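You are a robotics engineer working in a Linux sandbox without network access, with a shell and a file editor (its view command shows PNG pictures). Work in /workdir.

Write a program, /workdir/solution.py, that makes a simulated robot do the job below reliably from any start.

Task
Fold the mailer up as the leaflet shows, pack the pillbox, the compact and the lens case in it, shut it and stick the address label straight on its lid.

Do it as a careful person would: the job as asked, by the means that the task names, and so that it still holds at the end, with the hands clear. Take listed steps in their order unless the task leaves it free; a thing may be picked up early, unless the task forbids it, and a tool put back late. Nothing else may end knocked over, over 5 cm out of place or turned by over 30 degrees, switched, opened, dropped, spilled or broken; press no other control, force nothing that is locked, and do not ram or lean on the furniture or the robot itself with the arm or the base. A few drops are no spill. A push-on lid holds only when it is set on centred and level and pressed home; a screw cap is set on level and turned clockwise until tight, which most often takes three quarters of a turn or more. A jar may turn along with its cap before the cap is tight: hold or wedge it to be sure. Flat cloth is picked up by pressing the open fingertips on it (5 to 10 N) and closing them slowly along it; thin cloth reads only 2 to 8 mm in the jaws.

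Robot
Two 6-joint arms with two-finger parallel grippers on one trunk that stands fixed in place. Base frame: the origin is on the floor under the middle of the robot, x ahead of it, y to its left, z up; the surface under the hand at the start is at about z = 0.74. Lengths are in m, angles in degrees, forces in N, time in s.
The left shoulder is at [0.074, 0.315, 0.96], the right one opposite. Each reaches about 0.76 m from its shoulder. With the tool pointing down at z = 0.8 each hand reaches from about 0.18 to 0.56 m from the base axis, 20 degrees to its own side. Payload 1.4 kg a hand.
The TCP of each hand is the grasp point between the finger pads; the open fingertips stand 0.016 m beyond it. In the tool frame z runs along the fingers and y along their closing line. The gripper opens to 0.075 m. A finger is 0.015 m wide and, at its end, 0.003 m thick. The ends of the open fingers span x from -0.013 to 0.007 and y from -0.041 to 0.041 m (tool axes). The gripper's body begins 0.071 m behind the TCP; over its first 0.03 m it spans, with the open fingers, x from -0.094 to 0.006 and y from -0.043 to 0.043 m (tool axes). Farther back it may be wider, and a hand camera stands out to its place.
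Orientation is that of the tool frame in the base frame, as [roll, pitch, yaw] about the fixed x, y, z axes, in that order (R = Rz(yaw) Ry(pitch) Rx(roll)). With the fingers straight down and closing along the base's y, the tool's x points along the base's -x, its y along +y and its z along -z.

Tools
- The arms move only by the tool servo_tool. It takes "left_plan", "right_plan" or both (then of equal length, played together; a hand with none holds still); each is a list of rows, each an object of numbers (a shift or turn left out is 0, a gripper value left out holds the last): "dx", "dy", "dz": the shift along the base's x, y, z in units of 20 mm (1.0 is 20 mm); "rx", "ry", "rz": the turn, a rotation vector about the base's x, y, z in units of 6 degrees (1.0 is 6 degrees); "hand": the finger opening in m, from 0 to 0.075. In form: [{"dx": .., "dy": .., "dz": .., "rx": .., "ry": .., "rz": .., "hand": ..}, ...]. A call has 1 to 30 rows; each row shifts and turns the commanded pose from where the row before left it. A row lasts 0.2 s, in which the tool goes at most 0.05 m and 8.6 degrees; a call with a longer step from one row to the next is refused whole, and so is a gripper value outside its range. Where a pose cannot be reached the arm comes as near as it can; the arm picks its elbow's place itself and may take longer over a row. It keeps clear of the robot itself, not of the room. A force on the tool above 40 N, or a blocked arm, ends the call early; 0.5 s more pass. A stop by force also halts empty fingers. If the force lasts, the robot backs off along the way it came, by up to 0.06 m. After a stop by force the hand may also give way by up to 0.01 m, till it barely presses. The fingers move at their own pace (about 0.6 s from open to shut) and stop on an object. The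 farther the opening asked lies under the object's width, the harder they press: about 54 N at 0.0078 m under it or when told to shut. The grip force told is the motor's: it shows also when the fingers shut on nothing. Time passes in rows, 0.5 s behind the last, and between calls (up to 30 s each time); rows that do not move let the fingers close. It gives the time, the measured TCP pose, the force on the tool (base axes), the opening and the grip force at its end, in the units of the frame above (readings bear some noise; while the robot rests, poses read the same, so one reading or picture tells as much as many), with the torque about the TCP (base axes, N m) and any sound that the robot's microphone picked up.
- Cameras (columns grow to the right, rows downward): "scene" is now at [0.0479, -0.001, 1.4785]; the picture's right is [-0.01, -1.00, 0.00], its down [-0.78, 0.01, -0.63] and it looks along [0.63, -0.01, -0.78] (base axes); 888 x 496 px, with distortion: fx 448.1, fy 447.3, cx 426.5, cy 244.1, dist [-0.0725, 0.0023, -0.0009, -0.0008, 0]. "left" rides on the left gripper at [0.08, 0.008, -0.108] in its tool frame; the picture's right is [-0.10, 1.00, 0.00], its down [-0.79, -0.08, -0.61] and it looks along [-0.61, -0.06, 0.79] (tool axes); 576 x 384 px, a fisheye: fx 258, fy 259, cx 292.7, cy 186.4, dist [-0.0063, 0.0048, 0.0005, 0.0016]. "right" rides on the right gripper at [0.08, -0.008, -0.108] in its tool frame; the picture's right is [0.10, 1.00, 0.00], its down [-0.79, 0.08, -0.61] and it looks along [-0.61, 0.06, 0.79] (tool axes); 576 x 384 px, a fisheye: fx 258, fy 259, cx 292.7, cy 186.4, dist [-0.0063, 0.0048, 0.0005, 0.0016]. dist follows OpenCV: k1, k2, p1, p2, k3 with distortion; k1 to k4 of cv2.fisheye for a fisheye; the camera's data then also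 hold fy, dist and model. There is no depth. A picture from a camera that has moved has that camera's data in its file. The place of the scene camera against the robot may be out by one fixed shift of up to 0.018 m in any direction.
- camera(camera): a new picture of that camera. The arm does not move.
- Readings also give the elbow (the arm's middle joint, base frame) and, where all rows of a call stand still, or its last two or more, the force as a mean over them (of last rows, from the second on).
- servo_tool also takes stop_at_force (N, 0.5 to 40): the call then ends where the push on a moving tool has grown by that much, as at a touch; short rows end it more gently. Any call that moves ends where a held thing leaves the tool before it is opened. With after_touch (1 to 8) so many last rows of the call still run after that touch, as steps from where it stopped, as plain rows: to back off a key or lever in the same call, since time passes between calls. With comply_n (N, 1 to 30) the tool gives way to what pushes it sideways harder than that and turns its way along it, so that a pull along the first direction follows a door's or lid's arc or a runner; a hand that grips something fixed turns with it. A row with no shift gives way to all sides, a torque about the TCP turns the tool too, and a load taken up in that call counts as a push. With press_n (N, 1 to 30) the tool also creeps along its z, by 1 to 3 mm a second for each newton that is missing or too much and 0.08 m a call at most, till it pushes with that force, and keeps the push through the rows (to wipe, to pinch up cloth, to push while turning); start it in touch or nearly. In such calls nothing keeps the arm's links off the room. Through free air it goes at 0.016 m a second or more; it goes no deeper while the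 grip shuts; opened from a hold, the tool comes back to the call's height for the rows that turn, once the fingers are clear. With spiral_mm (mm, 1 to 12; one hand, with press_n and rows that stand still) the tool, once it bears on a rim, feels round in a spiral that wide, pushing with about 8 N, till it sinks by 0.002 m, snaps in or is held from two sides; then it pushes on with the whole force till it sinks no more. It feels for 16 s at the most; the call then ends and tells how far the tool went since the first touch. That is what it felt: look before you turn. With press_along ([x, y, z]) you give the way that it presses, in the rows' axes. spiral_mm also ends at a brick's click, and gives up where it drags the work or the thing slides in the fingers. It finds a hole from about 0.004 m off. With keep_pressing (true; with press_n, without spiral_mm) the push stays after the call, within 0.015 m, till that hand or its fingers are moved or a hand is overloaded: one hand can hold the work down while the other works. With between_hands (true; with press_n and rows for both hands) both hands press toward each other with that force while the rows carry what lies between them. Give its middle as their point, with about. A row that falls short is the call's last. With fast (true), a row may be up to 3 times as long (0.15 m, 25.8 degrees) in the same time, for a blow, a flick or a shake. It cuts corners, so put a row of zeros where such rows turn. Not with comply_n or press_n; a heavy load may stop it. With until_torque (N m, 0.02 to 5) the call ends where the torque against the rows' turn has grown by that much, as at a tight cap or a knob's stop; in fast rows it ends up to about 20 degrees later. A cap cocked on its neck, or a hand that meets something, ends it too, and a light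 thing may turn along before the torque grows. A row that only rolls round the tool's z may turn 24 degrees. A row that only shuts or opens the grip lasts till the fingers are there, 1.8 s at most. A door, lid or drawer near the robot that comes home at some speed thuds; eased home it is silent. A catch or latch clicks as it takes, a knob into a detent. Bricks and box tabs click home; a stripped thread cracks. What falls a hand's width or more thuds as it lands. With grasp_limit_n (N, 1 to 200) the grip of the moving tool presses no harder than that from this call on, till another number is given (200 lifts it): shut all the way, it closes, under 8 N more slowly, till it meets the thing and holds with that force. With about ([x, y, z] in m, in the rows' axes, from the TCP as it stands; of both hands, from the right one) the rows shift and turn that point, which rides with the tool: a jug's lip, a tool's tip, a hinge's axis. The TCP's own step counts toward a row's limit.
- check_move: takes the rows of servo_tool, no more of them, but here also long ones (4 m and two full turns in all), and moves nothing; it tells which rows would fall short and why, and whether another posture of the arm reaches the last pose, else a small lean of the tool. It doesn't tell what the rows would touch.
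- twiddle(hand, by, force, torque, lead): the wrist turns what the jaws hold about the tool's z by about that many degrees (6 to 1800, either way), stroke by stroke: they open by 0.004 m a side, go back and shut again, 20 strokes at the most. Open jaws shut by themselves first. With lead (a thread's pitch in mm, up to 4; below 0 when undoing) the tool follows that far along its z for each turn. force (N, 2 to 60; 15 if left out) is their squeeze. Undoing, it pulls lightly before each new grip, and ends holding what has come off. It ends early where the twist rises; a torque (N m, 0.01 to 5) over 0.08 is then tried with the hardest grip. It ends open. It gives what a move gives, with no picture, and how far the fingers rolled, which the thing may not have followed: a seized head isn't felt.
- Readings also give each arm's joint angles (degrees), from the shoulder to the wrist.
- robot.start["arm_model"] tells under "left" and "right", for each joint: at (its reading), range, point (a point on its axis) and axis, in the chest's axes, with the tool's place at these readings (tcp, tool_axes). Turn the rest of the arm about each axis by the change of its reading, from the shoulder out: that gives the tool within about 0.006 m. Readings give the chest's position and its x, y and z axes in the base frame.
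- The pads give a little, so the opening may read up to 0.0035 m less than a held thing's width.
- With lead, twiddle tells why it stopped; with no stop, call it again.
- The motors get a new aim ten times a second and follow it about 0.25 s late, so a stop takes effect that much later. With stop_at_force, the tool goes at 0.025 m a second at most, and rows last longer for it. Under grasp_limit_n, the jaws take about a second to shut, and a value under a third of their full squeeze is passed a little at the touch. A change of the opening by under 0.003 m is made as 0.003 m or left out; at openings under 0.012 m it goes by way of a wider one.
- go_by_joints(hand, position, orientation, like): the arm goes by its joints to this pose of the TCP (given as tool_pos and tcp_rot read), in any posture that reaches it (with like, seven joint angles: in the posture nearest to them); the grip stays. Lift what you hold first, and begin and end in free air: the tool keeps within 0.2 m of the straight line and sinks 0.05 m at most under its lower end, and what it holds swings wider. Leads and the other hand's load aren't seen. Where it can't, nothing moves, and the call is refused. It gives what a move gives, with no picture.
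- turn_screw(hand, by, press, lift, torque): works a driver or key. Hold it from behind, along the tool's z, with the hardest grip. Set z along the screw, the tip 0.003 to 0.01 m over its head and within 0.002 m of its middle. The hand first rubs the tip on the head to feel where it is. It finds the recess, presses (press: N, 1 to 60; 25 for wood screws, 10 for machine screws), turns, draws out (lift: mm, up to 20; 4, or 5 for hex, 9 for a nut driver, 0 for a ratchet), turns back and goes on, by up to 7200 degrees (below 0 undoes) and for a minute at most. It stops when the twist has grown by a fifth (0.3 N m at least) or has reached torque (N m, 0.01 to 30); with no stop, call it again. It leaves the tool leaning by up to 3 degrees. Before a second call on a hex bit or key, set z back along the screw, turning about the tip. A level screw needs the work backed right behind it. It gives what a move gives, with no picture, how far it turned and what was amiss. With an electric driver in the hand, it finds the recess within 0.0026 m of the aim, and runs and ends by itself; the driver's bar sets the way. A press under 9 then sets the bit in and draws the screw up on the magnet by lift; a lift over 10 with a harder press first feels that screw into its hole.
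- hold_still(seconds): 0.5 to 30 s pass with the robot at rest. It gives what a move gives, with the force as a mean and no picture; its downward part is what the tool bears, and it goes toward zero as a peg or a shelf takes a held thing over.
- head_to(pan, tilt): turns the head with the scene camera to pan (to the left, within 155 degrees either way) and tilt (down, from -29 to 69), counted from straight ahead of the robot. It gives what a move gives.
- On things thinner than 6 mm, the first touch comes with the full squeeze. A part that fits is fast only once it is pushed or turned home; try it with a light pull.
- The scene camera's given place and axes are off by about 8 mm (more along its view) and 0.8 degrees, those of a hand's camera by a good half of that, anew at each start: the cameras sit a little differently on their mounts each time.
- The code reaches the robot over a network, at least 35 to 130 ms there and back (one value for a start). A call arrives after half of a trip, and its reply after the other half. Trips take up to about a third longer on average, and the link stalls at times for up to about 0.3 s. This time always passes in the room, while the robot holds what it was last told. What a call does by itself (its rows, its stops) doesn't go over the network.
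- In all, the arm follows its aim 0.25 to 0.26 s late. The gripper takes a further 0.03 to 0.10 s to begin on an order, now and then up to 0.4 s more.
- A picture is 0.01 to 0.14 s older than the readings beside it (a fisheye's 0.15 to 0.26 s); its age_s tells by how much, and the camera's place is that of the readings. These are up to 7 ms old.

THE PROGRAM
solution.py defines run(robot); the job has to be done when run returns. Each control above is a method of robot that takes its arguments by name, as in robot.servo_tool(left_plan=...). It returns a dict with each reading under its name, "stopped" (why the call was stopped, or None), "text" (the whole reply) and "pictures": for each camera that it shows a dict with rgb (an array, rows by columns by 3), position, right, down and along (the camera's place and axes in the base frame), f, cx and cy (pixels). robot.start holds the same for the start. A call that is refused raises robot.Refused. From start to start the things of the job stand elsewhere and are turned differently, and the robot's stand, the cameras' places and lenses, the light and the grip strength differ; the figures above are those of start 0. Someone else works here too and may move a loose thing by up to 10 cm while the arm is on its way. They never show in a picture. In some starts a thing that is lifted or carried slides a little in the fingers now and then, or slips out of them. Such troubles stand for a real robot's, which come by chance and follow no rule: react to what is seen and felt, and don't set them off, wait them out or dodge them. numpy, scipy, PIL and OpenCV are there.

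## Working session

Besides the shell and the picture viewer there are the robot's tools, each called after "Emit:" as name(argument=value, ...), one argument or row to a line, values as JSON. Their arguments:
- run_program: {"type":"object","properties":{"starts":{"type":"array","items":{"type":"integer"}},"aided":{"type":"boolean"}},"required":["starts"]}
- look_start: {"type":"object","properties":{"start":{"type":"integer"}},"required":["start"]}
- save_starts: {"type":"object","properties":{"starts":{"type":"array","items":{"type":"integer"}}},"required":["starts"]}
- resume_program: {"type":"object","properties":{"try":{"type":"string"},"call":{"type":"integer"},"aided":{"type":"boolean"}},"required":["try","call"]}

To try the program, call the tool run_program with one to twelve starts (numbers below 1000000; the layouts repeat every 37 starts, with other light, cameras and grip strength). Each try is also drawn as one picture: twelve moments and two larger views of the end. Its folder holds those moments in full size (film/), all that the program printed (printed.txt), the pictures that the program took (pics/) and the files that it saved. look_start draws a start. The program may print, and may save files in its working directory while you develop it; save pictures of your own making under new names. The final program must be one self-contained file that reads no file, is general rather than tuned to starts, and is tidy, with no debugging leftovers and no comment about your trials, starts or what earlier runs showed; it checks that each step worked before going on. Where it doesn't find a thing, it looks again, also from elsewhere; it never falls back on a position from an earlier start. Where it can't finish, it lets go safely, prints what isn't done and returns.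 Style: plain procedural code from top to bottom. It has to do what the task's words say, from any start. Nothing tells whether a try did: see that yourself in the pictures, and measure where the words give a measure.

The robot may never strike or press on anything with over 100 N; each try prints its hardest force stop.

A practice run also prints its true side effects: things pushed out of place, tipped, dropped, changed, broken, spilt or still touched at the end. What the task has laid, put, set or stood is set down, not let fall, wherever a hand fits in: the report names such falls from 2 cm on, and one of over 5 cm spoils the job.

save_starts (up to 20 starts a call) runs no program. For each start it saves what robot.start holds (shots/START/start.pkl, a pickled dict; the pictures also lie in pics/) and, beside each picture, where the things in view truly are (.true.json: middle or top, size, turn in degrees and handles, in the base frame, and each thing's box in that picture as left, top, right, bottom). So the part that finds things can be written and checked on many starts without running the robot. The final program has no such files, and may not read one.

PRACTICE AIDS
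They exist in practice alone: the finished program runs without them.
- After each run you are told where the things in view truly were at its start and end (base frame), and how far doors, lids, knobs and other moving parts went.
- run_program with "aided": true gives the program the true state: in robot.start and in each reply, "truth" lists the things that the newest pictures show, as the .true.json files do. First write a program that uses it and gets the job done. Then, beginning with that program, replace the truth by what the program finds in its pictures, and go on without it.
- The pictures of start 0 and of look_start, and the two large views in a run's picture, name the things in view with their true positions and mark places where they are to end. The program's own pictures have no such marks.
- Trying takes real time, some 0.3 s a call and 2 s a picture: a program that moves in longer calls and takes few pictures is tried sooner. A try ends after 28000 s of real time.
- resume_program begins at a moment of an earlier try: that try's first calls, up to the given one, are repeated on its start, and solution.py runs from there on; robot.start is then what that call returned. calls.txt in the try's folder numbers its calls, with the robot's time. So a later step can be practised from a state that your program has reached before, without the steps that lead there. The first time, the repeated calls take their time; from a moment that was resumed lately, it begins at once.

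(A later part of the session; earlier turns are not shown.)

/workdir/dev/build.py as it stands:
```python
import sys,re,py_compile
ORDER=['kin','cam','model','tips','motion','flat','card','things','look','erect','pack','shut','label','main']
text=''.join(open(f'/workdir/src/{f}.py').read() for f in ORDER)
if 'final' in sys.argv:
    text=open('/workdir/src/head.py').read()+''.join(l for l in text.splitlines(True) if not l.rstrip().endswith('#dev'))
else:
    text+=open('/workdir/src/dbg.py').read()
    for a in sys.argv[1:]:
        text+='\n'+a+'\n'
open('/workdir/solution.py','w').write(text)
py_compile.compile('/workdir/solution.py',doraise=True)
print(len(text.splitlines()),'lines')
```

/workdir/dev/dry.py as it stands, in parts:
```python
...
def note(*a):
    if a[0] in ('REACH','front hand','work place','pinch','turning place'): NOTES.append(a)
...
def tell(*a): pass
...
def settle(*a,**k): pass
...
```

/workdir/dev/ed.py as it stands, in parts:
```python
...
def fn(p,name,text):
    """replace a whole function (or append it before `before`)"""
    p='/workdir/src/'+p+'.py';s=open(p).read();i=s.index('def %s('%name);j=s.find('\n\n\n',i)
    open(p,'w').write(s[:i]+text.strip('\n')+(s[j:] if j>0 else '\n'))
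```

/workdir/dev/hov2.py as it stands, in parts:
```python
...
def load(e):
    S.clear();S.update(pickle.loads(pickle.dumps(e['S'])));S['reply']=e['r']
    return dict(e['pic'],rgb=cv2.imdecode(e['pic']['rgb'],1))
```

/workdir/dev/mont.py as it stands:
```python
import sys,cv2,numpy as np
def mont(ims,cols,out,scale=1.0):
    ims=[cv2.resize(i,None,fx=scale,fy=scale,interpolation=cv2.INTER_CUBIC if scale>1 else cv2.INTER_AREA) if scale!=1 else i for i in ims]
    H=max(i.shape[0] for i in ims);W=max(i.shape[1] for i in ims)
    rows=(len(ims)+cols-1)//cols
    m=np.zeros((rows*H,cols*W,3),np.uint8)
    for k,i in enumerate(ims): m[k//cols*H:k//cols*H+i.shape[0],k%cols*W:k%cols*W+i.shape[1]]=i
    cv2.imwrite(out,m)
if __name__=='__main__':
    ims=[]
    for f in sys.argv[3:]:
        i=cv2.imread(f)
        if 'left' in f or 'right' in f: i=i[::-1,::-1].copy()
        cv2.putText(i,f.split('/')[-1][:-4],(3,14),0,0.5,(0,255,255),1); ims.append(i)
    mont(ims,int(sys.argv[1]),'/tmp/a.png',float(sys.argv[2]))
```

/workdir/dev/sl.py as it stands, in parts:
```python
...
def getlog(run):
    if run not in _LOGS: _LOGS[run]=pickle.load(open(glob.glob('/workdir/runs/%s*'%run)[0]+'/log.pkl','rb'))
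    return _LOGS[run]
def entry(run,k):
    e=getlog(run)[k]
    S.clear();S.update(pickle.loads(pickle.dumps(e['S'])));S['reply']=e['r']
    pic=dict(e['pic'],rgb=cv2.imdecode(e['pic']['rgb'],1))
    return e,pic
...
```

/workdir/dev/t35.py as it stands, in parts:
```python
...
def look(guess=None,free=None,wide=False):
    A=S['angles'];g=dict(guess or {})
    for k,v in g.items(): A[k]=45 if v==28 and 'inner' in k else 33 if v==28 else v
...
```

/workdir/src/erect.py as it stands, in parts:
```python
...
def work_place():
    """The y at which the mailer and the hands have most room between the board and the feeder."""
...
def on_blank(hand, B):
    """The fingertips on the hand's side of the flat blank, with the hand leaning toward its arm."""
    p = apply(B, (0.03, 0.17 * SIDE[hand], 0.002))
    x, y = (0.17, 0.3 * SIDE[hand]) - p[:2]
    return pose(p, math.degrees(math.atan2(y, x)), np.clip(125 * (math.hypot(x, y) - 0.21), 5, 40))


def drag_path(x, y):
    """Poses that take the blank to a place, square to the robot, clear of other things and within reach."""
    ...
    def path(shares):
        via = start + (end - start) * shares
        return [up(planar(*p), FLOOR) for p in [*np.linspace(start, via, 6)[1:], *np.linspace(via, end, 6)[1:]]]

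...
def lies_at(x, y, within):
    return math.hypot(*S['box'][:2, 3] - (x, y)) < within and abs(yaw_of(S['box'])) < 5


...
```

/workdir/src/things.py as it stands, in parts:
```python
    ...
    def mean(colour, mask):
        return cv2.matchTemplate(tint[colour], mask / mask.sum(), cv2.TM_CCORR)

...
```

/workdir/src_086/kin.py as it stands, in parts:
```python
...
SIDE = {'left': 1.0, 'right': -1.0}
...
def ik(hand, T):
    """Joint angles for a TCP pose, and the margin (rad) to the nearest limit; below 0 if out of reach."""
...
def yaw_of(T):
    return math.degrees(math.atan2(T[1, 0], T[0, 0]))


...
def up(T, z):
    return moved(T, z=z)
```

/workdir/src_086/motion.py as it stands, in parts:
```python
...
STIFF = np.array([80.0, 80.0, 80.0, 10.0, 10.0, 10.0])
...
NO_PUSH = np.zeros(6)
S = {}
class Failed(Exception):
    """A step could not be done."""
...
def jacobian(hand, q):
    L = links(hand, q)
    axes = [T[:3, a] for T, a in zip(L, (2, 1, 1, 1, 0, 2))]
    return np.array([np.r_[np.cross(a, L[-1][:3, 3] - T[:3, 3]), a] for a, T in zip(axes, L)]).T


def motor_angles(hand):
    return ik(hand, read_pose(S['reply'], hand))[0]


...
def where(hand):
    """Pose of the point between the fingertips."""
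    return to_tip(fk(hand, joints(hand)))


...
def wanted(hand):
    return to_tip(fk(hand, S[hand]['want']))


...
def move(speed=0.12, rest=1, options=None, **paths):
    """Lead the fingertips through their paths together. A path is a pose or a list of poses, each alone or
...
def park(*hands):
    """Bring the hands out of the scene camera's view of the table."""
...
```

```bash
cd /workdir && cat dev/sl.py | head -60; cat src/dbg.py | sed -n 1,152p
```

```text
# dev only: load the src modules
import sys,pickle,json,glob,time
sys.path.append('/workdir/dev')
from mont import mont
ORDER=['kin','cam','model','tips','motion','flat','card','things','look','erect','pack','shut','label','main']
import os
for _f in ORDER:
    if os.path.exists(f'/workdir/src/{_f}.py'): exec(compile(open(f'/workdir/src/{_f}.py').read(),f'/workdir/src/{_f}.py','exec'))
np.set_printoptions(precision=1,suppress=True,linewidth=200)
LAY=pickle.load(open('/workdir/dev/lay.pkl','rb'))
def note(*a): pass
class R: pass
def start(i):
    r=R();r.start=pickle.load(open('/workdir/shots/%d/start.pkl'%i,'rb'));begin(r);return r.start['pictures']['scene']
_LOGS={}
def getlog(run):
    if run not in _LOGS: _LOGS[run]=pickle.load(open(glob.glob('/workdir/runs/%s*'%run)[0]+'/log.pkl','rb'))
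    return _LOGS[run]
def entry(run,k):
    e=getlog(run)[k]
    S.clear();S.update(pickle.loads(pickle.dumps(e['S'])));S['reply']=e['r']
    pic=dict(e['pic'],rgb=cv2.imdecode(e['pic']['rgb'],1))
    return e,pic
def truth_of(e,name):
    for t in e['truth'] or []:
        if t['name']==name:
            T=frame(rz(math.radians(t['yaw']+90*(name in('mailer','address label')))),t['centre']);T[:3,3]+=e['shift'];return T
def draw_edges(pic,C,B,angles,scale=3,crop=(330,170,620,400)):
    im=cv2.resize(pic['rgb'],None,fx=scale,fy=scale,interpolation=cv2.INTER_CUBIC)
    P=card_edges(angles,apply(inv(B),C[:3,3]))[0]
    for u in project(pic,C,apply(B,P)): cv2.circle(im,tuple(np.round((u+0.5)*scale-0.5).astype(int)),1,(255,0,0),-1)
    x0,y0,x1,y1=[c*scale for c in crop];return im[y0:y1,x0:x1]


import pickle, glob, os, time
np.set_printoptions(precision=1, suppress=True, linewidth=200)
LOG, SEEN, DEV = [], {}, dict(truth=None, shift=np.zeros(3), calls=0, stop=None, peek=True)
SHORT = {'front wall': 'front', 'back wall': 'back', 'lid': 'lid', 'tuck flap': 'tuck'}
for _s in SIDE:
    for _a, _b in (('front ear', 'front ear'), ('back ear', 'back ear'), ('lid wing', 'wing'), ('outer wall', 'outer'), ('wall top', 'top'), ('inner wall', 'inner')):
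        SHORT[_s + ' ' + _a] = _s + ' ' + _b


def tiny(name):
    return ''.join(w[0] for w in name.split()) if ' ' in name else name


class Spy:
    def __init__(self, robot):
        self.robot, self.start, self.Refused = robot, robot.start, robot.Refused

    def __getattr__(self, name):
        def call(**k):
            r = getattr(self.robot, name)(**k)
            DEV['calls'] += 1
            DEV['t'] = r.get('t', DEV.get('t', 0))
            if name == 'camera':
                DEV['truth'] = r.get('truth')
            return r
        return call


def note(*a):
    with open('log.txt', 'a') as f:
        print('%d/%.0f' % (DEV['calls'], DEV.get('t', 0)), *a, file=f)


def state():
    return pickle.loads(pickle.dumps({k: v for k, v in S.items() if k not in ('robot', 'reply')}))


def true_pose(name):
    for t in DEV['truth'] or []:
        if t['name'] == name:
            return frame(rz(math.radians(t['yaw'] + 90 * (name in ('mailer', 'address label')))), t['centre']), t['tilt']
    return None, None


def true_angles():
    return {SHORT[t['name'][7:]]: t['now'] for t in DEV['truth'] or [] if t['name'][7:] in SHORT and 'now' in t}


def keep(camera, pic, tag=''):
    small = dict(pic, rgb=cv2.imencode('.png', pic['rgb'])[1])
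    LOG.append(dict(cam=camera, tag=tag, pic=small, r={k: v for k, v in S['reply'].items() if k not in ('pictures', 'text', 'truth')},
                    S=state(), truth=DEV['truth'], shift=DEV['shift'], call=DEV['calls']))
    out = ['%s=%.0f' % (tiny(k), v) for k, v in true_angles().items() if abs(v - SEEN.get(k, 0)) > 2.5 and not SEEN.update({k: v})]
    T, tilt = true_pose('mailer')
    if T is not None:
        w = np.r_[T[:2, 3] * 1000, (yaw_of(T) + 90) % 180 - 90, tilt]
        if np.abs(w - SEEN.get('box', 0)).max() > 1.5:
            SEEN['box'] = w
            out.append('box %.0f %.0f %.0f tilt %.0f' % tuple(w))
    if tag and 'box' in S:
        for name in ('address label',):
            L, tilt = true_pose(name)
            if L is not None and T is not None and L[1, 3] > T[1, 3] - 0.1:
                D = inv(T) @ L
                out.append('label %s yaw %.0f tilt %d' % (D[:3, 3] * 1000, (yaw_of(D) + 90) % 180 - 90, tilt))
    if out or tag:
        note('  pic', len(LOG) - 1, camera, tag, '|', *out)


def peek(tag, camera='scene'):
    if DEV['peek']:
        keep(camera, S['robot'].camera(camera=camera)['pictures'][camera], tag)


def calibrated():
    T, _ = true_pose('mailer')
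    if T is not None:
        DEV['shift'] = (S['box'] - T)[:3, 3] * (1, 1, 0)
        note('shift', DEV['shift'] * 1000, 'yaw %.1f' % ((yaw_of(inv(T) @ S['box']) + 90) % 180 - 90))


def miss(T, name):
    G, _ = true_pose(name)
    if G is None:
        return ''
    return 'err %s %.0f' % ((T[:2, 3] - G[:2, 3] - DEV['shift'][:2]) * 1000, (yaw_of(inv(G) @ T) + 90) % 180 - 90)


def looked(B, found, free, fit, near):
    A = true_angles()
    note('look', len(LOG) - 1, 'q %.2f/%.2f' % (fit, near), miss(B, 'mailer'), *['%s=%.0f(%s)' % (tiny(k), found[k], '%.0f' % A[k] if k in A else '') for k in free])


def spotted(name, T, score):
    note('spot', name, '%.2f' % score, T[:3, 3] * 1000, '%.0f' % yaw_of(T), miss(T, {'label': 'address label', 'board': 'lost property board'}.get(name, name)))


def said(r):
    for l in r['text'].split('\n'):
        if l.strip() and not l.startswith(('left_', 'right_', 't:', 'chest', 'head')) and 'joints allow' not in l and 'stops so far' not in l:
            note('SAID', l[:200])


def tell(tag, hand, camera=None):
    A = {}
    if DEV['peek']:
        c = camera or hand
        pic = S['robot'].camera(camera=c)['pictures'][c]
        A = true_angles()
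        SEEN.update(A)
        keep(c, pic)
        LOG[-1]['tag'] = tag
    r, B = S['reply'], inv(S['box'])
    D = where(hand) @ inv(wanted(hand))
    keys = DEV.get('show') or [hand + k for k in (' outer', ' top', ' inner')]
    note('>>', len(LOG) - 1, tag, hand, 'at', (B @ where(hand))[:3, 3] * 1000, 'off', B[:3, :3] @ (where(hand) - wanted(hand))[:3, 3] * 1000, 'rot', B[:3, :3] @ np.degrees(rotvec(D[:3, :3])), 'Fz', r[hand + '_ft_force'][2], 'g', r[hand + '_gripper_width'], r[hand + '_grip_force'], [A.get(k) for k in keys])


def checkpoint(name):
    S['reply'] = S['robot'].hold_still(seconds=0.5)
    pickle.dump((name, state(), DEV, SEEN, S['reply']['t'], S['reply']['left_tool_pos']), open('state_%d.pkl' % DEV['calls'], 'wb'))
    pickle.dump(LOG, open('log.pkl', 'wb'))
    note('=====', name, time.strftime('%H:%M:%S'))
    if name == DEV['stop']:
        finish()
        raise SystemExit


def resume(robot, steps):
    S['robot'] = Spy(robot)
    if robot.start['t'] < 1:
        return steps
    for f in [f for p in (DEV['from'] if isinstance(DEV['from'], list) else [DEV['from']]) for f in glob.glob('/workdir/runs/%s*/state_%d.pkl' % p)]:
        name, old, dev, seen, t, pos = pickle.load(open(f, 'rb'))
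        if abs(t - robot.start['t']) < 5 and np.abs(np.subtract(pos, robot.start['left_tool_pos'])).max() < 0.003:
            S.update(old)
            S.setdefault('astray', set())
            S['angles'].update({'back': 90, 'lid': 0} if name.startswith(('folding the left wing', 'folding the right wing')) else {})
            S.setdefault('place', (0.42, work_place()) if 'label' in S else None)
            DEV.update(shift=dev['shift'], calls=dev['calls'])
            SEEN.update(seen)
            note('resumed', f)
            return steps[[s[0] for s in steps].index(name):]
    raise SystemExit('no state')


def finish():
    peek('end')
    note('END', time.strftime('%H:%M:%S'))
    pickle.dump(LOG, open('log.pkl', 'wb'))
```

```bash
cd /workdir && cat src/main.py src/look.py; sed -n 1,144p src/kin.py | grep -n "def \|^[A-Z]" 
```

```text
def back_off(hand):
    """Open the hand and take it up and away; where the robot's body or the other arm is in the way, first aside."""
    for aside in ((0, 0, 0), (0.03, 0, 0.015), (0, 0.03 * SIDE[hand], 0.015)):
        relax(hand, min(width(hand) + 0.02, WIDE))
        T = moved(wanted(hand), *aside)
        rise = np.clip(0.95 - T[2, 3], 0.04, 0.11)
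        ways = [up(T, rise), moved(T, -0.03, 0, rise), T @ frame(None, (0, 0, -rise))]
        with contextlib.suppress(Failed):
            move(0.18, 0, **{hand: T})
            move(0.08, **{hand: max(ways, key=lambda way: min(reach_margin(hand, [blend(T, way, 0.5), way]), 0.02))})
            aim_at(hand, wanted(hand))
            return park(hand)
    raise Failed('the %s hand is stuck' % hand)


def retreat():
    """Let go safely of whatever is held, and bring both hands back, the higher one first."""
    hands = sorted(SIDE, key=lambda hand: -where(hand)[2, 3])
    moves = [set_aside] * (S.get('load') is not None) + [partial(back_off, hand) for hand in hands]
    for _ in range(2):
        for act in moves[:]:
            with contextlib.suppress(Failed, S['robot'].Refused):
                act()
                moves.remove(act)


def attempt(step, free=None, tries=5):
    """Do a step. Where it fails, stand back, look at how the mailer and its free flaps are now, and try again."""
    for left in range(tries, 0, -1):
        try:
            return step()
        except (Failed, S['robot'].Refused) as trouble:
            note('TROUBLE', trouble)  #dev
            peek('trouble')  #dev
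            retreat()
            if left == 1:
                raise
            if free is not None:
                look(free=free)


def job():
    """The steps in their order: what each is, how it is done, and which flaps it may leave anywhere within a range."""
    walls = {'front': (-3, 115), 'back': (-3, 95)}
    steps = [('finding the blank', get_bearings, None), ('finding the board and the feeder', find_stands, {}),
             ('laying the blank square', lay_square, {}), ('raising the back wall', fold_back, walls), ('raising the front wall', fold_front, walls)]
    for hand in ('right', 'left'):
        name = hand + ' inner'
        steps.append(('lifting the %s side' % hand, partial(pry_up, hand, INNER, name, 32), {name: (-3, 75)}))
    for hand in ('left', 'right'):
        ears = {'%s %s ear' % (hand, wall): (-60, 120) for wall in walls}
        steps.append(('folding the %s ears in' % hand, partial(fold_ears, hand), {**walls, **ears}))
    for hand, step in (('right', fold_first_side), ('left', fold_second_side)):
        side = {hand + ' outer': (-3, 93), hand + ' inner': (0, 100)}
        steps.append(('locking the %s side wall' % hand, partial(lock_side, hand, step), {**side, **walls}))
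    steps += [('packing the ' + name, partial(pack, name), {}) for name in PACKING]
    lid = {'lid': (-15, 93), 'tuck': (-20, 100)}
    steps += [('folding the %s wing in' % hand, partial(fold_wing, hand), lid) for hand in SIDE]
    return steps + [('shutting the lid', shut, lid), ('sticking the label on', stick_label, {})]


def run(robot):
    begin(robot)
    steps = job()
    steps = resume(robot, steps)  #dev
    for k, (name, step, free) in enumerate(steps):
        checkpoint(name)  #dev
        try:
            attempt(step, free)
        except (Failed, robot.Refused) as trouble:
            print('Stopped at %s: %s.' % (name, trouble))
            print('Not done: %s.' % ', '.join(name for name, _, _ in steps[k:]))
            finish()  #dev
            return
    finish()  #dev
    print('The mailer is packed, shut and labelled.')


FLOOR = TABLE + CARD / 2
SURVEY = (((0.0, 0.03, 0.08), 150, 10, 0), ((-0.03, 0.02, 0.07), 80, 13, -21), ((0.02, 0.0, 0.07), 130, 35, 0),
          ((-0.06, -0.03, 0.07), 220, 5, 14), ((0.03, 0.07, 0.07), 180, 0, 25), ((-0.07, 0.03, 0.08), 130, -3, -9),
          ((0.0, 0.06, 0.09), 200, 30, 25))


def mirror(hand, T):
    """What is a pose for the left hand, as the same pose for this hand on its own side."""
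    m = np.array([1, SIDE[hand], 1, 1])
    return T * m * m[:, None]


def find_blank():
    """A scene picture, and the flat blank's pose in that camera's axes."""
    for tilt in (56, 50, 63):
        S['reply'] = S['robot'].head_to(pan=0, tilt=tilt)
        pic = picture('scene')
        C = cam_pose(pic)
        maps = edge_maps(pic, arms_in(pic, C))
        B = search_card(pic, C, maps, frame(None, (0.44, -0.04, FLOOR)), {}, 0.3, 88)
        X, count = fit_blank(pic, inv(C) @ fit_card(pic, C, maps, B, {}, {})[0], (8, 6, 4, 3, 3))
        note('blank', count, (C @ X)[:3, 3] * 1000, yaw_of(C @ X))  #dev
        if count > 300:
            return pic, X
    raise Failed('the flat mailer is not to be seen')


def survey(hand, B):
    """Pictures of the blank from this hand in several postures."""
    base = np.array([0.06, 0.3 * SIDE[hand], FLOOR])
    middle = base + unit(B[:3, 3] - base) * min(np.linalg.norm(B[:3, 3] - base), 0.49)
    above = moved(mirror(hand, pose((-0.04, 0.08, 0.15), 150)), *middle)
    move(0.2, **{hand: (above, WIDE)})
    views = []
    for key in SURVEY:
        T = moved(mirror(hand, pose(*key)), *middle)
        if reach_margin(hand, [blend(wanted(hand), T, s) for s in (0.25, 0.5, 0.75, 1)]) > 0.05:
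            move(rest=2, **{hand: T})
            settle(hand, within=0.002, tries=1)
            views.append(dict(hand=hand, pic=picture(hand), q=motor_angles(hand), way=S[hand]['way'].copy()))
    move(0.2, **{hand: above})
    park(hand)
    return views


def fit_views(views, B):
    """Find the blank in the hands' pictures and calibrate the arms on them."""
    tips = {}
    for hand in SIDE:
        found = [(v['pic'], t) for v in views if v['hand'] == hand for t in [find_tips(v['pic'])] if t is not None]
        if found:
            tips[hand] = found[0][0], np.median([t for _, t in found], 0)
    starts = [planar(x, y) for x in (0, -0.018, 0.018) for y in (0, -0.018, 0.018)]
    for _ in range(3):
        for v in views:
            H = S[v['hand']]
            X = inv(fk(v['hand'], v['q'] + H['offset'] - H['play'] * v['way']) @ H['eye']) @ B
            v['X'], v['count'] = max((fit_blank(v['pic'], X @ start) for start in starts), key=lambda fit: fit[1])
        good = [v for v in views if v['count'] > 110]
        B, misfit = calibrate(good, tips, B)
        starts = starts[:1]
        note('calibrated', [int(v['count']) for v in views], '%.2f' % misfit, B[:3, 3] * 1000, yaw_of(B))  #dev
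    return B, misfit < 1.6 and all(sum(v['hand'] == hand for v in good) > 3 and hand in tips for hand in SIDE)


def get_bearings():
    """Find the blank, and on it learn where the hands and all cameras truly are."""
    park('left', 'right')
    pic, X = find_blank()
    for _ in range(3):
        before = cam_pose(pic) @ X
        B = up(planar(*before[:2, 3], yaw_of(before)), FLOOR)
        views = survey('left', B) + survey('right', B)
        pic, X = find_blank()
        shift = inv(before) @ cam_pose(pic) @ X
        if np.linalg.norm(shift[:2, 3]) > 0.004 or abs(yaw_of(shift)) > 1:
            continue
        B, good = fit_views(views, B)
        if good:
            S.update(box=B, scene=B @ inv(X), angles={})
            calibrated()  #dev
            return
    raise Failed('the arms could not be calibrated on the blank')


def sight(angles, free, wide=False):
    """The mailer's pose, its angles and how well they fit, from a new scene picture."""
    pic, C = picture('scene'), S['scene']
    maps = edge_maps(pic, arms_in(pic, C))
    near = fit_card(pic, C, maps, S['box'], angles, free)
    far = fit_card(pic, C, maps, search_card(pic, C, maps, S['box'], angles, *((0.3, 88) if wide else (0.12, 32))), angles, free)
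    best = far if far[2] > max(near[2] + 0.06, 0.32) else near
    looked(*best[:2], free, best[2], near[2])  #dev
    return best


def look(guess=None, free=None, wide=False):
    """Update the mailer's pose, and those of its angles that are free within a range."""
    for wide in (wide, True):
        B, angles, fit = sight({**S['angles'], **(guess or {})}, free or {}, wide)
        if fit > 0.22:
            S.update(box=B, angles=angles)
            return
    raise Failed('the mailer is not to be seen')


def has_moved():
    """Whether the mailer is plainly seen to lie elsewhere than it did; the arms may hide much of it."""
    B, _, fit = sight(S['angles'], {})
    off = inv(S['box']) @ B
    if fit > 0.32 and (np.linalg.norm(off[:2, 3]) > 0.006 or abs(yaw_of(off)) > 2.5):
        S['box'] = B
        return True
    return False


def spot(hand, *names):
    """Find things on the hand's side of the table with the scene camera, or else with that hand's camera."""
    names = list(names)
    for y in (None, 0.38, 0.2):
        if y is not None:
            move(0.18, **{hand: (mirror(hand, pose((0.33, y, 0.93), 180, 38)), WIDE)})
        pic, C = (picture('scene'), S['scene']) if y is None else (picture(hand), eye_of(hand))
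        for name in names[:]:
            middle, reach = ((0.46, 0.22), 0.4) if name in PACKING else ((0.46, 0.38 * SIDE[hand]), 0.3)
            T, sure = locate(pic, C, name, middle, reach, '' if y is None else ' close by')
            spotted(name, T, sure)  #dev
            if sure > 1:
                S[name] = T
                names.remove(name)
            elif name == 'board':
                break
        if not names:
            return
    raise Failed('the %s is not to be seen' % names[0])


def find_stands():
    spot('left', 'board')
    spot('right', 'label')
    park('left', 'right')
12:TABLE = 0.74
13:SIDE = {'left': 1.0, 'right': -1.0}
14:Q_LOW = np.radians([-148, -88, 2, -88, -88, -118])
15:Q_HIGH = np.radians([148, 118, 175, 88, 88, 118])
18:def rx(a):
23:def ry(a):
28:def rz(a):
33:def frame(R=None, p=(0, 0, 0)):
41:def inv(T):
45:def apply(T, pts):
49:def rotvec(R):
53:def rotmat(v):
57:def unit(v):
62:def links(hand, q):
75:def fk(hand, q):
79:def ik(hand, T):
102:def read_pose(reply, hand):
107:def read_joints(reply, hand):
113:def blend(A, B, s):
118:def row_between(A, B):
124:def pose(p, heading, pitch=0, roll=0, point=(0, 0, 0)):
131:def planar(x, y, yaw=0):
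135:def yaw_of(T):
139:def moved(T, x=0.0, y=0.0, z=0.0):
143:def up(T, z):
```

```bash
cd /workdir && cat > dev/t36.py <<'E'
exec(open('/workdir/dev/sl.py').read())
for run in ['088_start139','088_start132','088_start147','088_start146','088_start134']:
    L=getlog(run)
    for k,e in enumerate(L):
        if e['tag'] in('pressed','dragged') and k<30:
            e,pic=entry(run,k)
            out=[]
            for hand in SIDE:
                H=S[hand];q=motor_angles(hand);qa=ik(hand,H['aim'])[0]
                lead=H['trail'].mean(0)+H['way']*(np.diff(H['trail'],axis=0)[0]/2)
                tau=STIFF*(qa-q-lead)
                J=jacobian(hand,q)
                Jt=J.copy()
                F=np.linalg.lstsq(J[:3].T,tau,rcond=None)[0]
                out+= [hand[0],'read',np.array(e['r'][hand+'_ft_force']),'model',F,'off',(where(hand)-wanted(hand))[:3,3]*1000]
            print(run[-3:],k,e['tag'],*out)
E
python3 dev/t36.py
```

```text
139 18 pressed l read [-1.2 -1.  10.5] model [ 3.3 -1.3 -8.8] off [-3.7  0.9  0.5] r read [ 1.7 -0.8 11.4] model [ 0.7  0.7 -6.7] off [-2.7 -2.5 -0.6]
139 19 dragged l read [ 8.7 -2.9 -0.6] model [-0.7 -0.  -4.5] off [ 9.3 -3.1 -1.3] r read [-13.3  -2.   10.6] model [ 3.8 -0.5 -8.5] off [-39.5  -2.4  -1.8]
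139 23 pressed l read [ 2.8 -0.8 11.7] model [-0.7  0.1 -5.3] off [-1.6  1.  -0.3] r read [2.  3.  8.9] model [-1.  -0.2 -4.5] off [ 0.8  0.2 -1. ]
139 24 dragged l read [ 9.7 -2.7 -0.3] model [-0.2 -0.1 -5.2] off [ 5.  -1.4 -1. ] r read [-12.8  -3.1  10.7] model [ 4.1 -0.4 -8.7] off [-37.9  -0.7  -1.9]
139 28 pressed l read [ 1.3 -1.  10. ] model [ 0.4 -0.3 -6.2] off [ 0.9  0.5 -0.2] r read [ 3.1  2.2 10.2] model [-1.1 -0.5 -4.3] off [ 1.4  0.6 -1.1]
139 29 dragged l read [ 7.9 -3.  -0.4] model [-1.8  0.4 -3.7] off [ 5.5 -1.3 -1.1] r read [-14.5  -2.1  12.4] model [ 3.3 -1.1 -7.6] off [-37.5   0.9  -2. ]
132 18 pressed l read [-0.5 -0.5  8.6] model [-1.3  0.5 -4.8] off [ 0.3 -0.5 -0.7] r read [1.2 0.2 9.5] model [ 0.4  0.1 -4.9] off [-0.7  0.  -1.6]
132 19 dragged l read [ 7.1 -2.1  1.1] model [-3.8  0.1 -2.6] off [10.  -1.9 -0.5] r read [-10.4  -0.9   8.7] model [ 2.4  0.1 -6.5] off [-25.8  -1.1  -2.3]
132 23 pressed l read [-0.2  1.8  8.2] model [-0.7  0.2 -5.6] off [-1.9  1.1 -0.4] r read [ 3.4  0.3 10.4] model [-0.2  0.  -4.1] off [-2.  -0.1 -2.6]
132 24 dragged l read [ 8.  -0.9  0.4] model [-0.6 -0.4 -5.5] off [ 4.3  0.8 -0.7] r read [-13.3  -2.   10.5] model [ 3.3 -0.6 -6.9] off [-32.4   0.3  -2.4]
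132 28 pressed l read [2.7 1.  9. ] model [-0.1  0.2 -5.9] off [-1.4  0.3 -0.6] r read [-0.1  1.1  8.3] model [-0.4 -0.  -4.1] off [ 0.  -0.3 -2.4]
132 29 dragged l read [10.  -3.5  1.2] model [-1.8 -0.  -4.3] off [ 4.5 -0.3 -0.8] r read [-9.6 -0.3  8.6] model [ 3.1 -0.8 -7. ] off [-28.    1.9  -2. ]
147 18 pressed l read [ 1.3 -0.8 11.2] model [ 0.1  0.3 -5.4] off [-0.9  0.6 -1.1] r read [ 0.3 -1.8  9.2] model [ 0.2  0.1 -6.2] off [-0.  -0.9  0.7]
147 19 dragged l read [-12.5  -0.2  12.1] model [ 4.8  1.7 -8.8] off [-41.4  -4.4  -2.1] r read [ 6.5  0.4 -1.1] model [-0.4  0.8 -3.9] off [ 2.6 -4.  -3.9]
147 23 pressed l read [ 3.5 -1.3  8. ] model [ 0.3  0.2 -5.5] off [-2.1  0.3 -1.5] r read [-1.8 -1.8  9.5] model [-0.  -0.2 -5.7] off [-0.2  0.7 -0.1]
147 24 dragged l read [-11.3   0.5  10.1] model [ 4.   1.  -8.7] off [-32.8  -4.3  -1.7] r read [ 8.8  2.1 -1.6] model [-0.4  0.9 -5.2] off [ 7.3 -0.2 -0.8]
147 28 pressed l read [0.5 0.3 9.8] model [ 0.  -0.3 -5.5] off [-0.5  0.7 -1.5] r read [ 0.3 -0.2  8.6] model [ 0.2 -0.3 -5.8] off [ 0.1  0.7 -0.3]
147 29 dragged l read [-11.    0.3  11.6] model [ 3.9  1.3 -8.7] off [-27.6  -4.5  -1.5] r read [ 9.1  1.6 -1.8] model [-0.7  1.3 -4.9] off [ 9.1 -2.1 -1. ]
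146 18 pressed l read [-5.2  1.7 11.9] model [ 0.4 -0.2 -6.9] off [-1.   1.   2.8] r read [1.7 2.1 9.6] model [-0.7 -0.4 -5.3] off [-0.3 -0.2  0.4]
146 19 dragged l read [ 7.9 -1.7 -0.7] model [-2.2  1.6 -3.3] off [ 8.  -3.3 -0.5] r read [-12.8  -0.3   8.2] model [ 3.9 -2.6 -6.4] off [-33.7  11.4  -4. ]
146 23 pressed l read [ 1.2 -0.6  9.3] model [-0.3 -0.2 -6.3] off [-1.6  0.8  1.2] r read [ 1.3  1.6 10. ] model [-0.5  0.1 -5.2] off [-0.1 -0.2 -0.6]
146 24 dragged l read [ 8.3 -2.  -0.3] model [-0.9 -0.9 -5.4] off [6.7 3.5 0.1] r read [-9.3 -0.4  9.8] model [ 3.5 -0.9 -7.9] off [-25.9   7.2  -1.4]
146 28 pressed l read [-1.4  1.2 10.7] model [ 1.3 -0.3 -7.3] off [-3.1  1.6  0.5] r read [-0.1 -0.9  8.8] model [ 1.7  1.  -7.3] off [-2.7 -2.  -0.8]
146 29 dragged l read [ 8.8 -1.4 -2.4] model [-1.5 -1.1 -4.9] off [ 7.3  5.  -0. ] r read [-8.9 -1.   8.5] model [ 3.2 -1.  -7.8] off [-17.8   3.4  -1.3]
134 18 pressed l read [-0.7  1.3 10. ] model [ 0.6 -0.5 -6.4] off [-1.7  0.6 -0.9] r read [ 0.6 -1.4  9.9] model [ 1.8  0.8 -7.6] off [-1.8 -1.6 -0.1]
134 19 dragged l read [-10.7   7.6  13.5] model [ 3.8 -2.9 -9.9] off [-37.3  18.1  -1.3] r read [ 7.4  4.7 -0.3] model [ 0.2 -2.2 -5.1] off [ 5.4  9.7 -0.3]
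134 23 pressed l read [1.  1.1 9.2] model [ 0.3  0.2 -6. ] off [-1.3 -0.5 -0.6] r read [ 0.7  1.  10.2] model [ 1.4  0.2 -6.9] off [-2.9  0.3 -0.7]
134 24 dragged l read [-10.9   5.7  11.6] model [ 3.2 -1.8 -9.2] off [-30.3  12.6  -1. ] r read [7.5 4.8 0.7] model [-0.1 -1.9 -5. ] off [ 3.9  8.  -0.3]
134 28 pressed l read [ 0.9 -0.4  8.7] model [ 1.  -0.  -6.9] off [-1.8  0.1 -0.4] r read [0.7 0.1 9. ] model [ 0.4  0.1 -6.2] off [-0.9 -1.2 -0.4]
134 29 dragged l read [-10.    5.9  11.2] model [ 3.1 -1.4 -9.2] off [-26.4  11.   -0.9] r read [8.3 5.  0.6] model [-0.3 -1.4 -5. ] off [ 5.5  4.9 -0.4]
```

```bash
cd /workdir && sed -n '/raising the back wall/,/raising the front wall/p' runs/088_start146/log.txt | cut -c1-200; ls runs/088_start146; sed -n 168,190p runs/088_start146/calls.txt | cut -c1-200
```

```text
136/229 ===== raising the back wall 02:11:23
136/229 front hand ['0.29', '0.60']
138/234 look 36 q 0.63/0.63 err [-0.6 -0.2] 0
145/248 squeezed 0.0705 3.4
155/269 squeezed 0.062 -1.2
161/282   pic 37 scene  | box 410 16 -4 tilt 0
161/282 look 37 q 0.67/0.67 err [-0.8  0.8] -0 front=27()
163/288   pic 38 scene  | front=31
163/288 look 38 q 0.64/0.64 err [-0.6 -0.5] 0
170/302 squeezed 0.0707 4.9
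176/314   pic 39 scene  | box 408 17 -4 tilt 0
176/314 look 39 q 0.59/0.59 err [-0.8  0.5] -0 front=45()
182/327 shut to 0.003 13.3
188/336 clamped a flap 0.003 12.9
189/336   pic 40 scene  | front=74 box 403 18 -3 tilt 0
189/336 look 40 q 0.59/0.59 err [-3.  0.] -1
189/336 grasp -97.6 36.0 at 75.1 0.003
189/336 turning place [365.  10.]
194/341   pic 41 scene  | box 373 14 1 tilt 1
194/341 look 41 q 0.65/0.65 err [-3.1 -0.5] -1
194/341 grasp -99.7 33.9 at 77.2 0.003
223/399   pic 42 scene  | back=66 box 375 17 1 tilt 2
223/399 look 42 q 0.59/0.59 err [-3.4  0.8] -1 back=64(66)
224/399 look 43 q 0.59/0.59 err [-2.9  0.8] -1
224/399 grasp -102.8 36.0 at 77.7 0.003
229/407   pic 44 scene  | box 429 9 1 tilt 4
229/407 look 44 q 0.58/0.58 err [ 0.1 -0. ] -1
229/407 grasp -105.8 35.5 at 77.1 0.003
235/424   pic 45 scene  | box 429 8 1 tilt 0
235/424 look 45 q 0.56/0.56 err [-1.7  0.7] -1 back=64() front=58()
236/428 ===== raising the front wall 02:17:36
calls.txt
film
film.png
log.pkl
log.txt
pics
printed.txt
solution.py
state_1.pkl
state_136.pkl
state_236.pkl
state_258.pkl
state_48.pkl
state_52.pkl
168 294.3 s servo_tool
169 296.0 s servo_tool
170 301.6 s servo_tool
171 306.7 s servo_tool
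172 307.9 s servo_tool
173 309.6 s servo_tool
174 311.0 s servo_tool
175 314.4 s servo_tool
176 314.6 s camera
177 320.3 s servo_tool
178 321.3 s servo_tool
179 322.4 s servo_tool
180 323.4 s servo_tool
181 324.4 s servo_tool
182 327.1 s servo_tool
183 329.3 s servo_tool
184 330.6 s servo_tool
185 331.8 s servo_tool
186 333.1 s servo_tool
187 334.3 s servo_tool
188 335.6 s servo_tool
189 335.7 s camera
190 337.8 s servo_tool
```

```bash
cd /workdir && cat dev/ed.py && python3 - <<'E'
exec(open('/workdir/dev/ed.py').read())
fn('erect','lies_at','''def lies_at(x, y, within, square=5):
    return math.hypot(*S['box'][:2, 3] - (x, y)) < within and abs(yaw_of(S['box'])) < square
''')
fn('erect','lay_square','''def drag(path, force=6, friction=0.45):
    """Drag the blank through poses with the fingertips of both hands, which push ahead against the table's friction."""
    poses = {hand: [on_blank(hand, B) for B in [S['box']] + path] for hand in SIDE}
    move(0.15, **{hand: [(up(P[0], 0.1), 0.0), up(P[0], 0.016)] for hand, P in poses.items()})
    settle(*SIDE, tries=2)
    move(0.03, **{hand: [P[0], (None, None, (0, 0, -force))] for hand, P in poses.items()})
    tell('pressed', 'left', 'scene')  #dev
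    keys = {hand: [] for hand in SIDE}
    for hand, P in poses.items():
        for A, B in zip(P, P[1:]):
            step = (B - A)[:3, 3]
            keys[hand].append((B, None, force * (friction * step / max(np.linalg.norm(step), 0.002) - (0, 0, 1))))
    move(0.06, **keys)
    tell('dragged', 'right', 'scene')  #dev
    move(0.06, **{hand: [(None, None, (0, 0, -force))] * 2 + [(None, None, NO_PUSH), up(P[-1], 0.01), up(P[-1], 0.1)]
                  for hand, P in poses.items()})
    park(*SIDE)
    S['box'] = path[-1]
    look(wide=True)


def lay_square():
    """Bring the blank roughly square before the robot."""
    S['place'] = 0.42, work_place()
    note('work place', '%.3f' % S['place'][1])  #dev
    goal = 0.41, S['place'][1]
    for _ in range(4):
        if lies_at(*goal, 0.022, 9):
            return
        drag(drag_path(*goal))
    if not lies_at(*goal, 0.05, 20):
        raise Failed('the blank does not lie square')
''')
E
sed -n '/^def drag(/,/^def front_hand/p' src/erect.py | head -5; python3 dev/build.py "DEV['stop']='raising the back wall'"; python3 - <<'E'
import pickle
L=pickle.load(open('/workdir/dev/lay.pkl','rb'))
print(type(L), L[0] if not isinstance(L,dict) else list(L.items())[0])
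E
```

```text
def sub(p,a,b):
    p='/workdir/src/'+p+'.py';s=open(p).read();assert a in s,(p,a);open(p,'w').write(s.replace(a,b,1))
def fn(p,name,text):
    """replace a whole function (or append it before `before`)"""
    p='/workdir/src/'+p+'.py';s=open(p).read();i=s.index('def %s('%name);j=s.find('\n\n\n',i)
    open(p,'w').write(s[:i]+text.strip('\n')+(s[j:] if j>0 else '\n'))
def drag(path, force=6, friction=0.45):
    """Drag the blank through poses with the fingertips of both hands, which push ahead against the table's friction."""
    poses = {hand: [on_blank(hand, B) for B in [S['box']] + path] for hand in SIDE}
    move(0.15, **{hand: [(up(P[0], 0.1), 0.0), up(P[0], 0.016)] for hand, P in poses.items()})
    settle(*SIDE, tries=2)
2202 lines
<class 'dict'> (0, {'mailer': {'name': 'mailer', 'centre': [0.463, 0.016, 0.741], 'size': [0.176, 0.113, 0.003], 'yaw': -89.0, 'tilt': 0, 'foot_top_z': [0.74, 0.743], 'box': [76, 198, 143, 242]}, 'pillbox': {'name': 'pillbox', 'centre': [0.403, 0.433, 0.759], 'size': [0.098, 0.032, 0.018], 'yaw': 62.0, 'tilt': 0, 'foot_top_z': [0.75, 0.768], 'box': [233, 175, 291, 210]}, 'mailer inside': {'name': 'mailer inside', 'top': [0.467, 0.016, 0.743], 'size': [0.132, 0.086], 'yaw': -89.0}, 'compact': {'name': 'compact', 'centre': [0.474, 0.395, 0.758], 'size': [0.056, 0.056, 0.017], 'yaw': 62.0, 'tilt': 0, 'foot_top_z': [0.75, 0.767], 'box': [236, 211, 265, 235]}, 'lens case': {'name': 'lens case', 'centre': [0.544, 0.357, 0.758], 'size': [0.062, 0.03, 0.017], 'yaw': 62.0, 'tilt': 0, 'foot_top_z': [0.75, 0.767], 'box': [230, 238, 256, 257]}, 'address label': {'name': 'address label', 'centre': [0.436, -0.342, 0.815], 'size': [0.06, 0.09, 0.0], 'yaw': -82.0, 'tilt': 0, 'foot_top_z': [0.814, 0.816], 'box': [12, 218, 36, 244]}, 'label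 feeder': {'name': 'label feeder', 'centre': [0.474, -0.336, 0.777], 'size': [0.12, 0.118, 0.075], 'yaw': -82.0, 'tilt': 0, 'foot_top_z': [0.74, 0.815], 'box': [14, 207, 64, 261]}, 'mailer right inner wall': {'name': 'mailer right inner wall', 'centre': [0.466, -0.173, 0.741], 'handles': [[0.466, -0.197, 0.741]], 'moves': 'turns', 'axis': [-1.0, -0.01, 0.0], 'pivot': [0.465, -0.142, 0.741], 'now': 0.0, 'shut_open': [90.0, 0.0], 'box': [54, 206, 83, 237]}, 'mailer right wall top': {'name': 'mailer right wall top', 'centre': [0.465, -0.139, 0.741], 'moves': 'turns', 'axis': [-1.0, -0.01, 0.0], 'pivot': [0.465, -0.136, 0.741], 'now': 0.0, 'shut_open': [90.0, 0.0], 'box': [63, 207, 84, 236]}, 'mailer right front ear': {'name': 'mailer right front ear', 'centre': [0.378, -0.095, 0.741], 'handles': [[0.382, -0.115, 0.741]], 'moves': 'turns', 'axis': [-1.0, -0.01, 0.0], 'pivot': [0.376, -0.07, 0.741], 'now': -0.0, 'shut_open': [90.0, 0.0], 'box': [59, 185, 76, 206]}, 'lost property board': {'name': 'lost property board', 'centre': [0.478, 0.392, 0.745], 'size': [0.13, 0.25, 0.01], 'yaw': 62.0, 'tilt': 0, 'foot_top_z': [0.74, 0.75], 'box': [230, 158, 306, 264]}, 'mailer right outer wall': {'name': 'mailer right outer wall', 'centre': [0.465, -0.104, 0.741], 'moves': 'turns', 'axis': [-1.0, -0.01, 0.0], 'pivot': [0.464, -0.073, 0.741], 'now': -0.0, 'shut_open': [90.0, 0.0], 'box': [64, 204, 98, 239]}})
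```

```bash
cd /workdir && python3 - <<'E'
import pickle
L=pickle.load(open('/workdir/dev/lay.pkl','rb'))
for i in sorted(L):
    m=L[i]['mailer'];print(i,m['centre'][:2],(m['yaw']+180)%180-90, end=' | ')
E
```

```text
0 [0.463, 0.016] 1.0 | 1 [0.467, -0.1] 55.0 | 2 [0.443, 0.011] -52.0 | 3 [0.438, 0.052] -7.0 | 4 [0.459, -0.221] 27.0 | 5 [0.413, -0.009] 24.0 | 6 [0.439, 0.063] -6.0 | 7 [0.45, -0.112] -27.0 | 8 [0.451, 0.025] -14.0 | 9 [0.4, -0.105] -6.0 | 10 [0.463, -0.09] -59.0 | 11 [0.475, -0.061] -16.0 | 12 [0.417, -0.044] 60.0 | 13 [0.473, 0.079] 3.0 | 14 [0.374, 0.048] 16.0 | 15 [0.401, -0.04] -11.0 | 16 [0.443, -0.115] 32.0 | 17 [0.438, 0.067] -4.0 | 18 [0.42, 0.048] 14.0 | 19 [0.393, -0.105] -16.0 | 20 [0.412, -0.087] -23.0 | 21 [0.372, 0.006] -15.0 | 22 [0.366, 0.001] 4.0 | 23 [0.381, 0.038] 14.0 | 24 [0.338, -0.035] 19.0 | 25 [0.398, -0.077] 15.0 | 26 [0.43, 0.071] -36.0 | 27 [0.439, 0.109] 14.0 | 28 [0.361, 0.041] -41.0 | 29 [0.418, -0.019] 1.0 | 30 [0.437, 0.011] -13.0 | 31 [0.465, 0.058] -7.0 | 32 [0.454, -0.112] 27.0 | 33 [0.439, 0.04] 17.0 | 34 [0.459, -0.034] -2.0 | 35 [0.513, 0.028] -64.0 | 36 [0.459, 0.001] 55.0 | 
```

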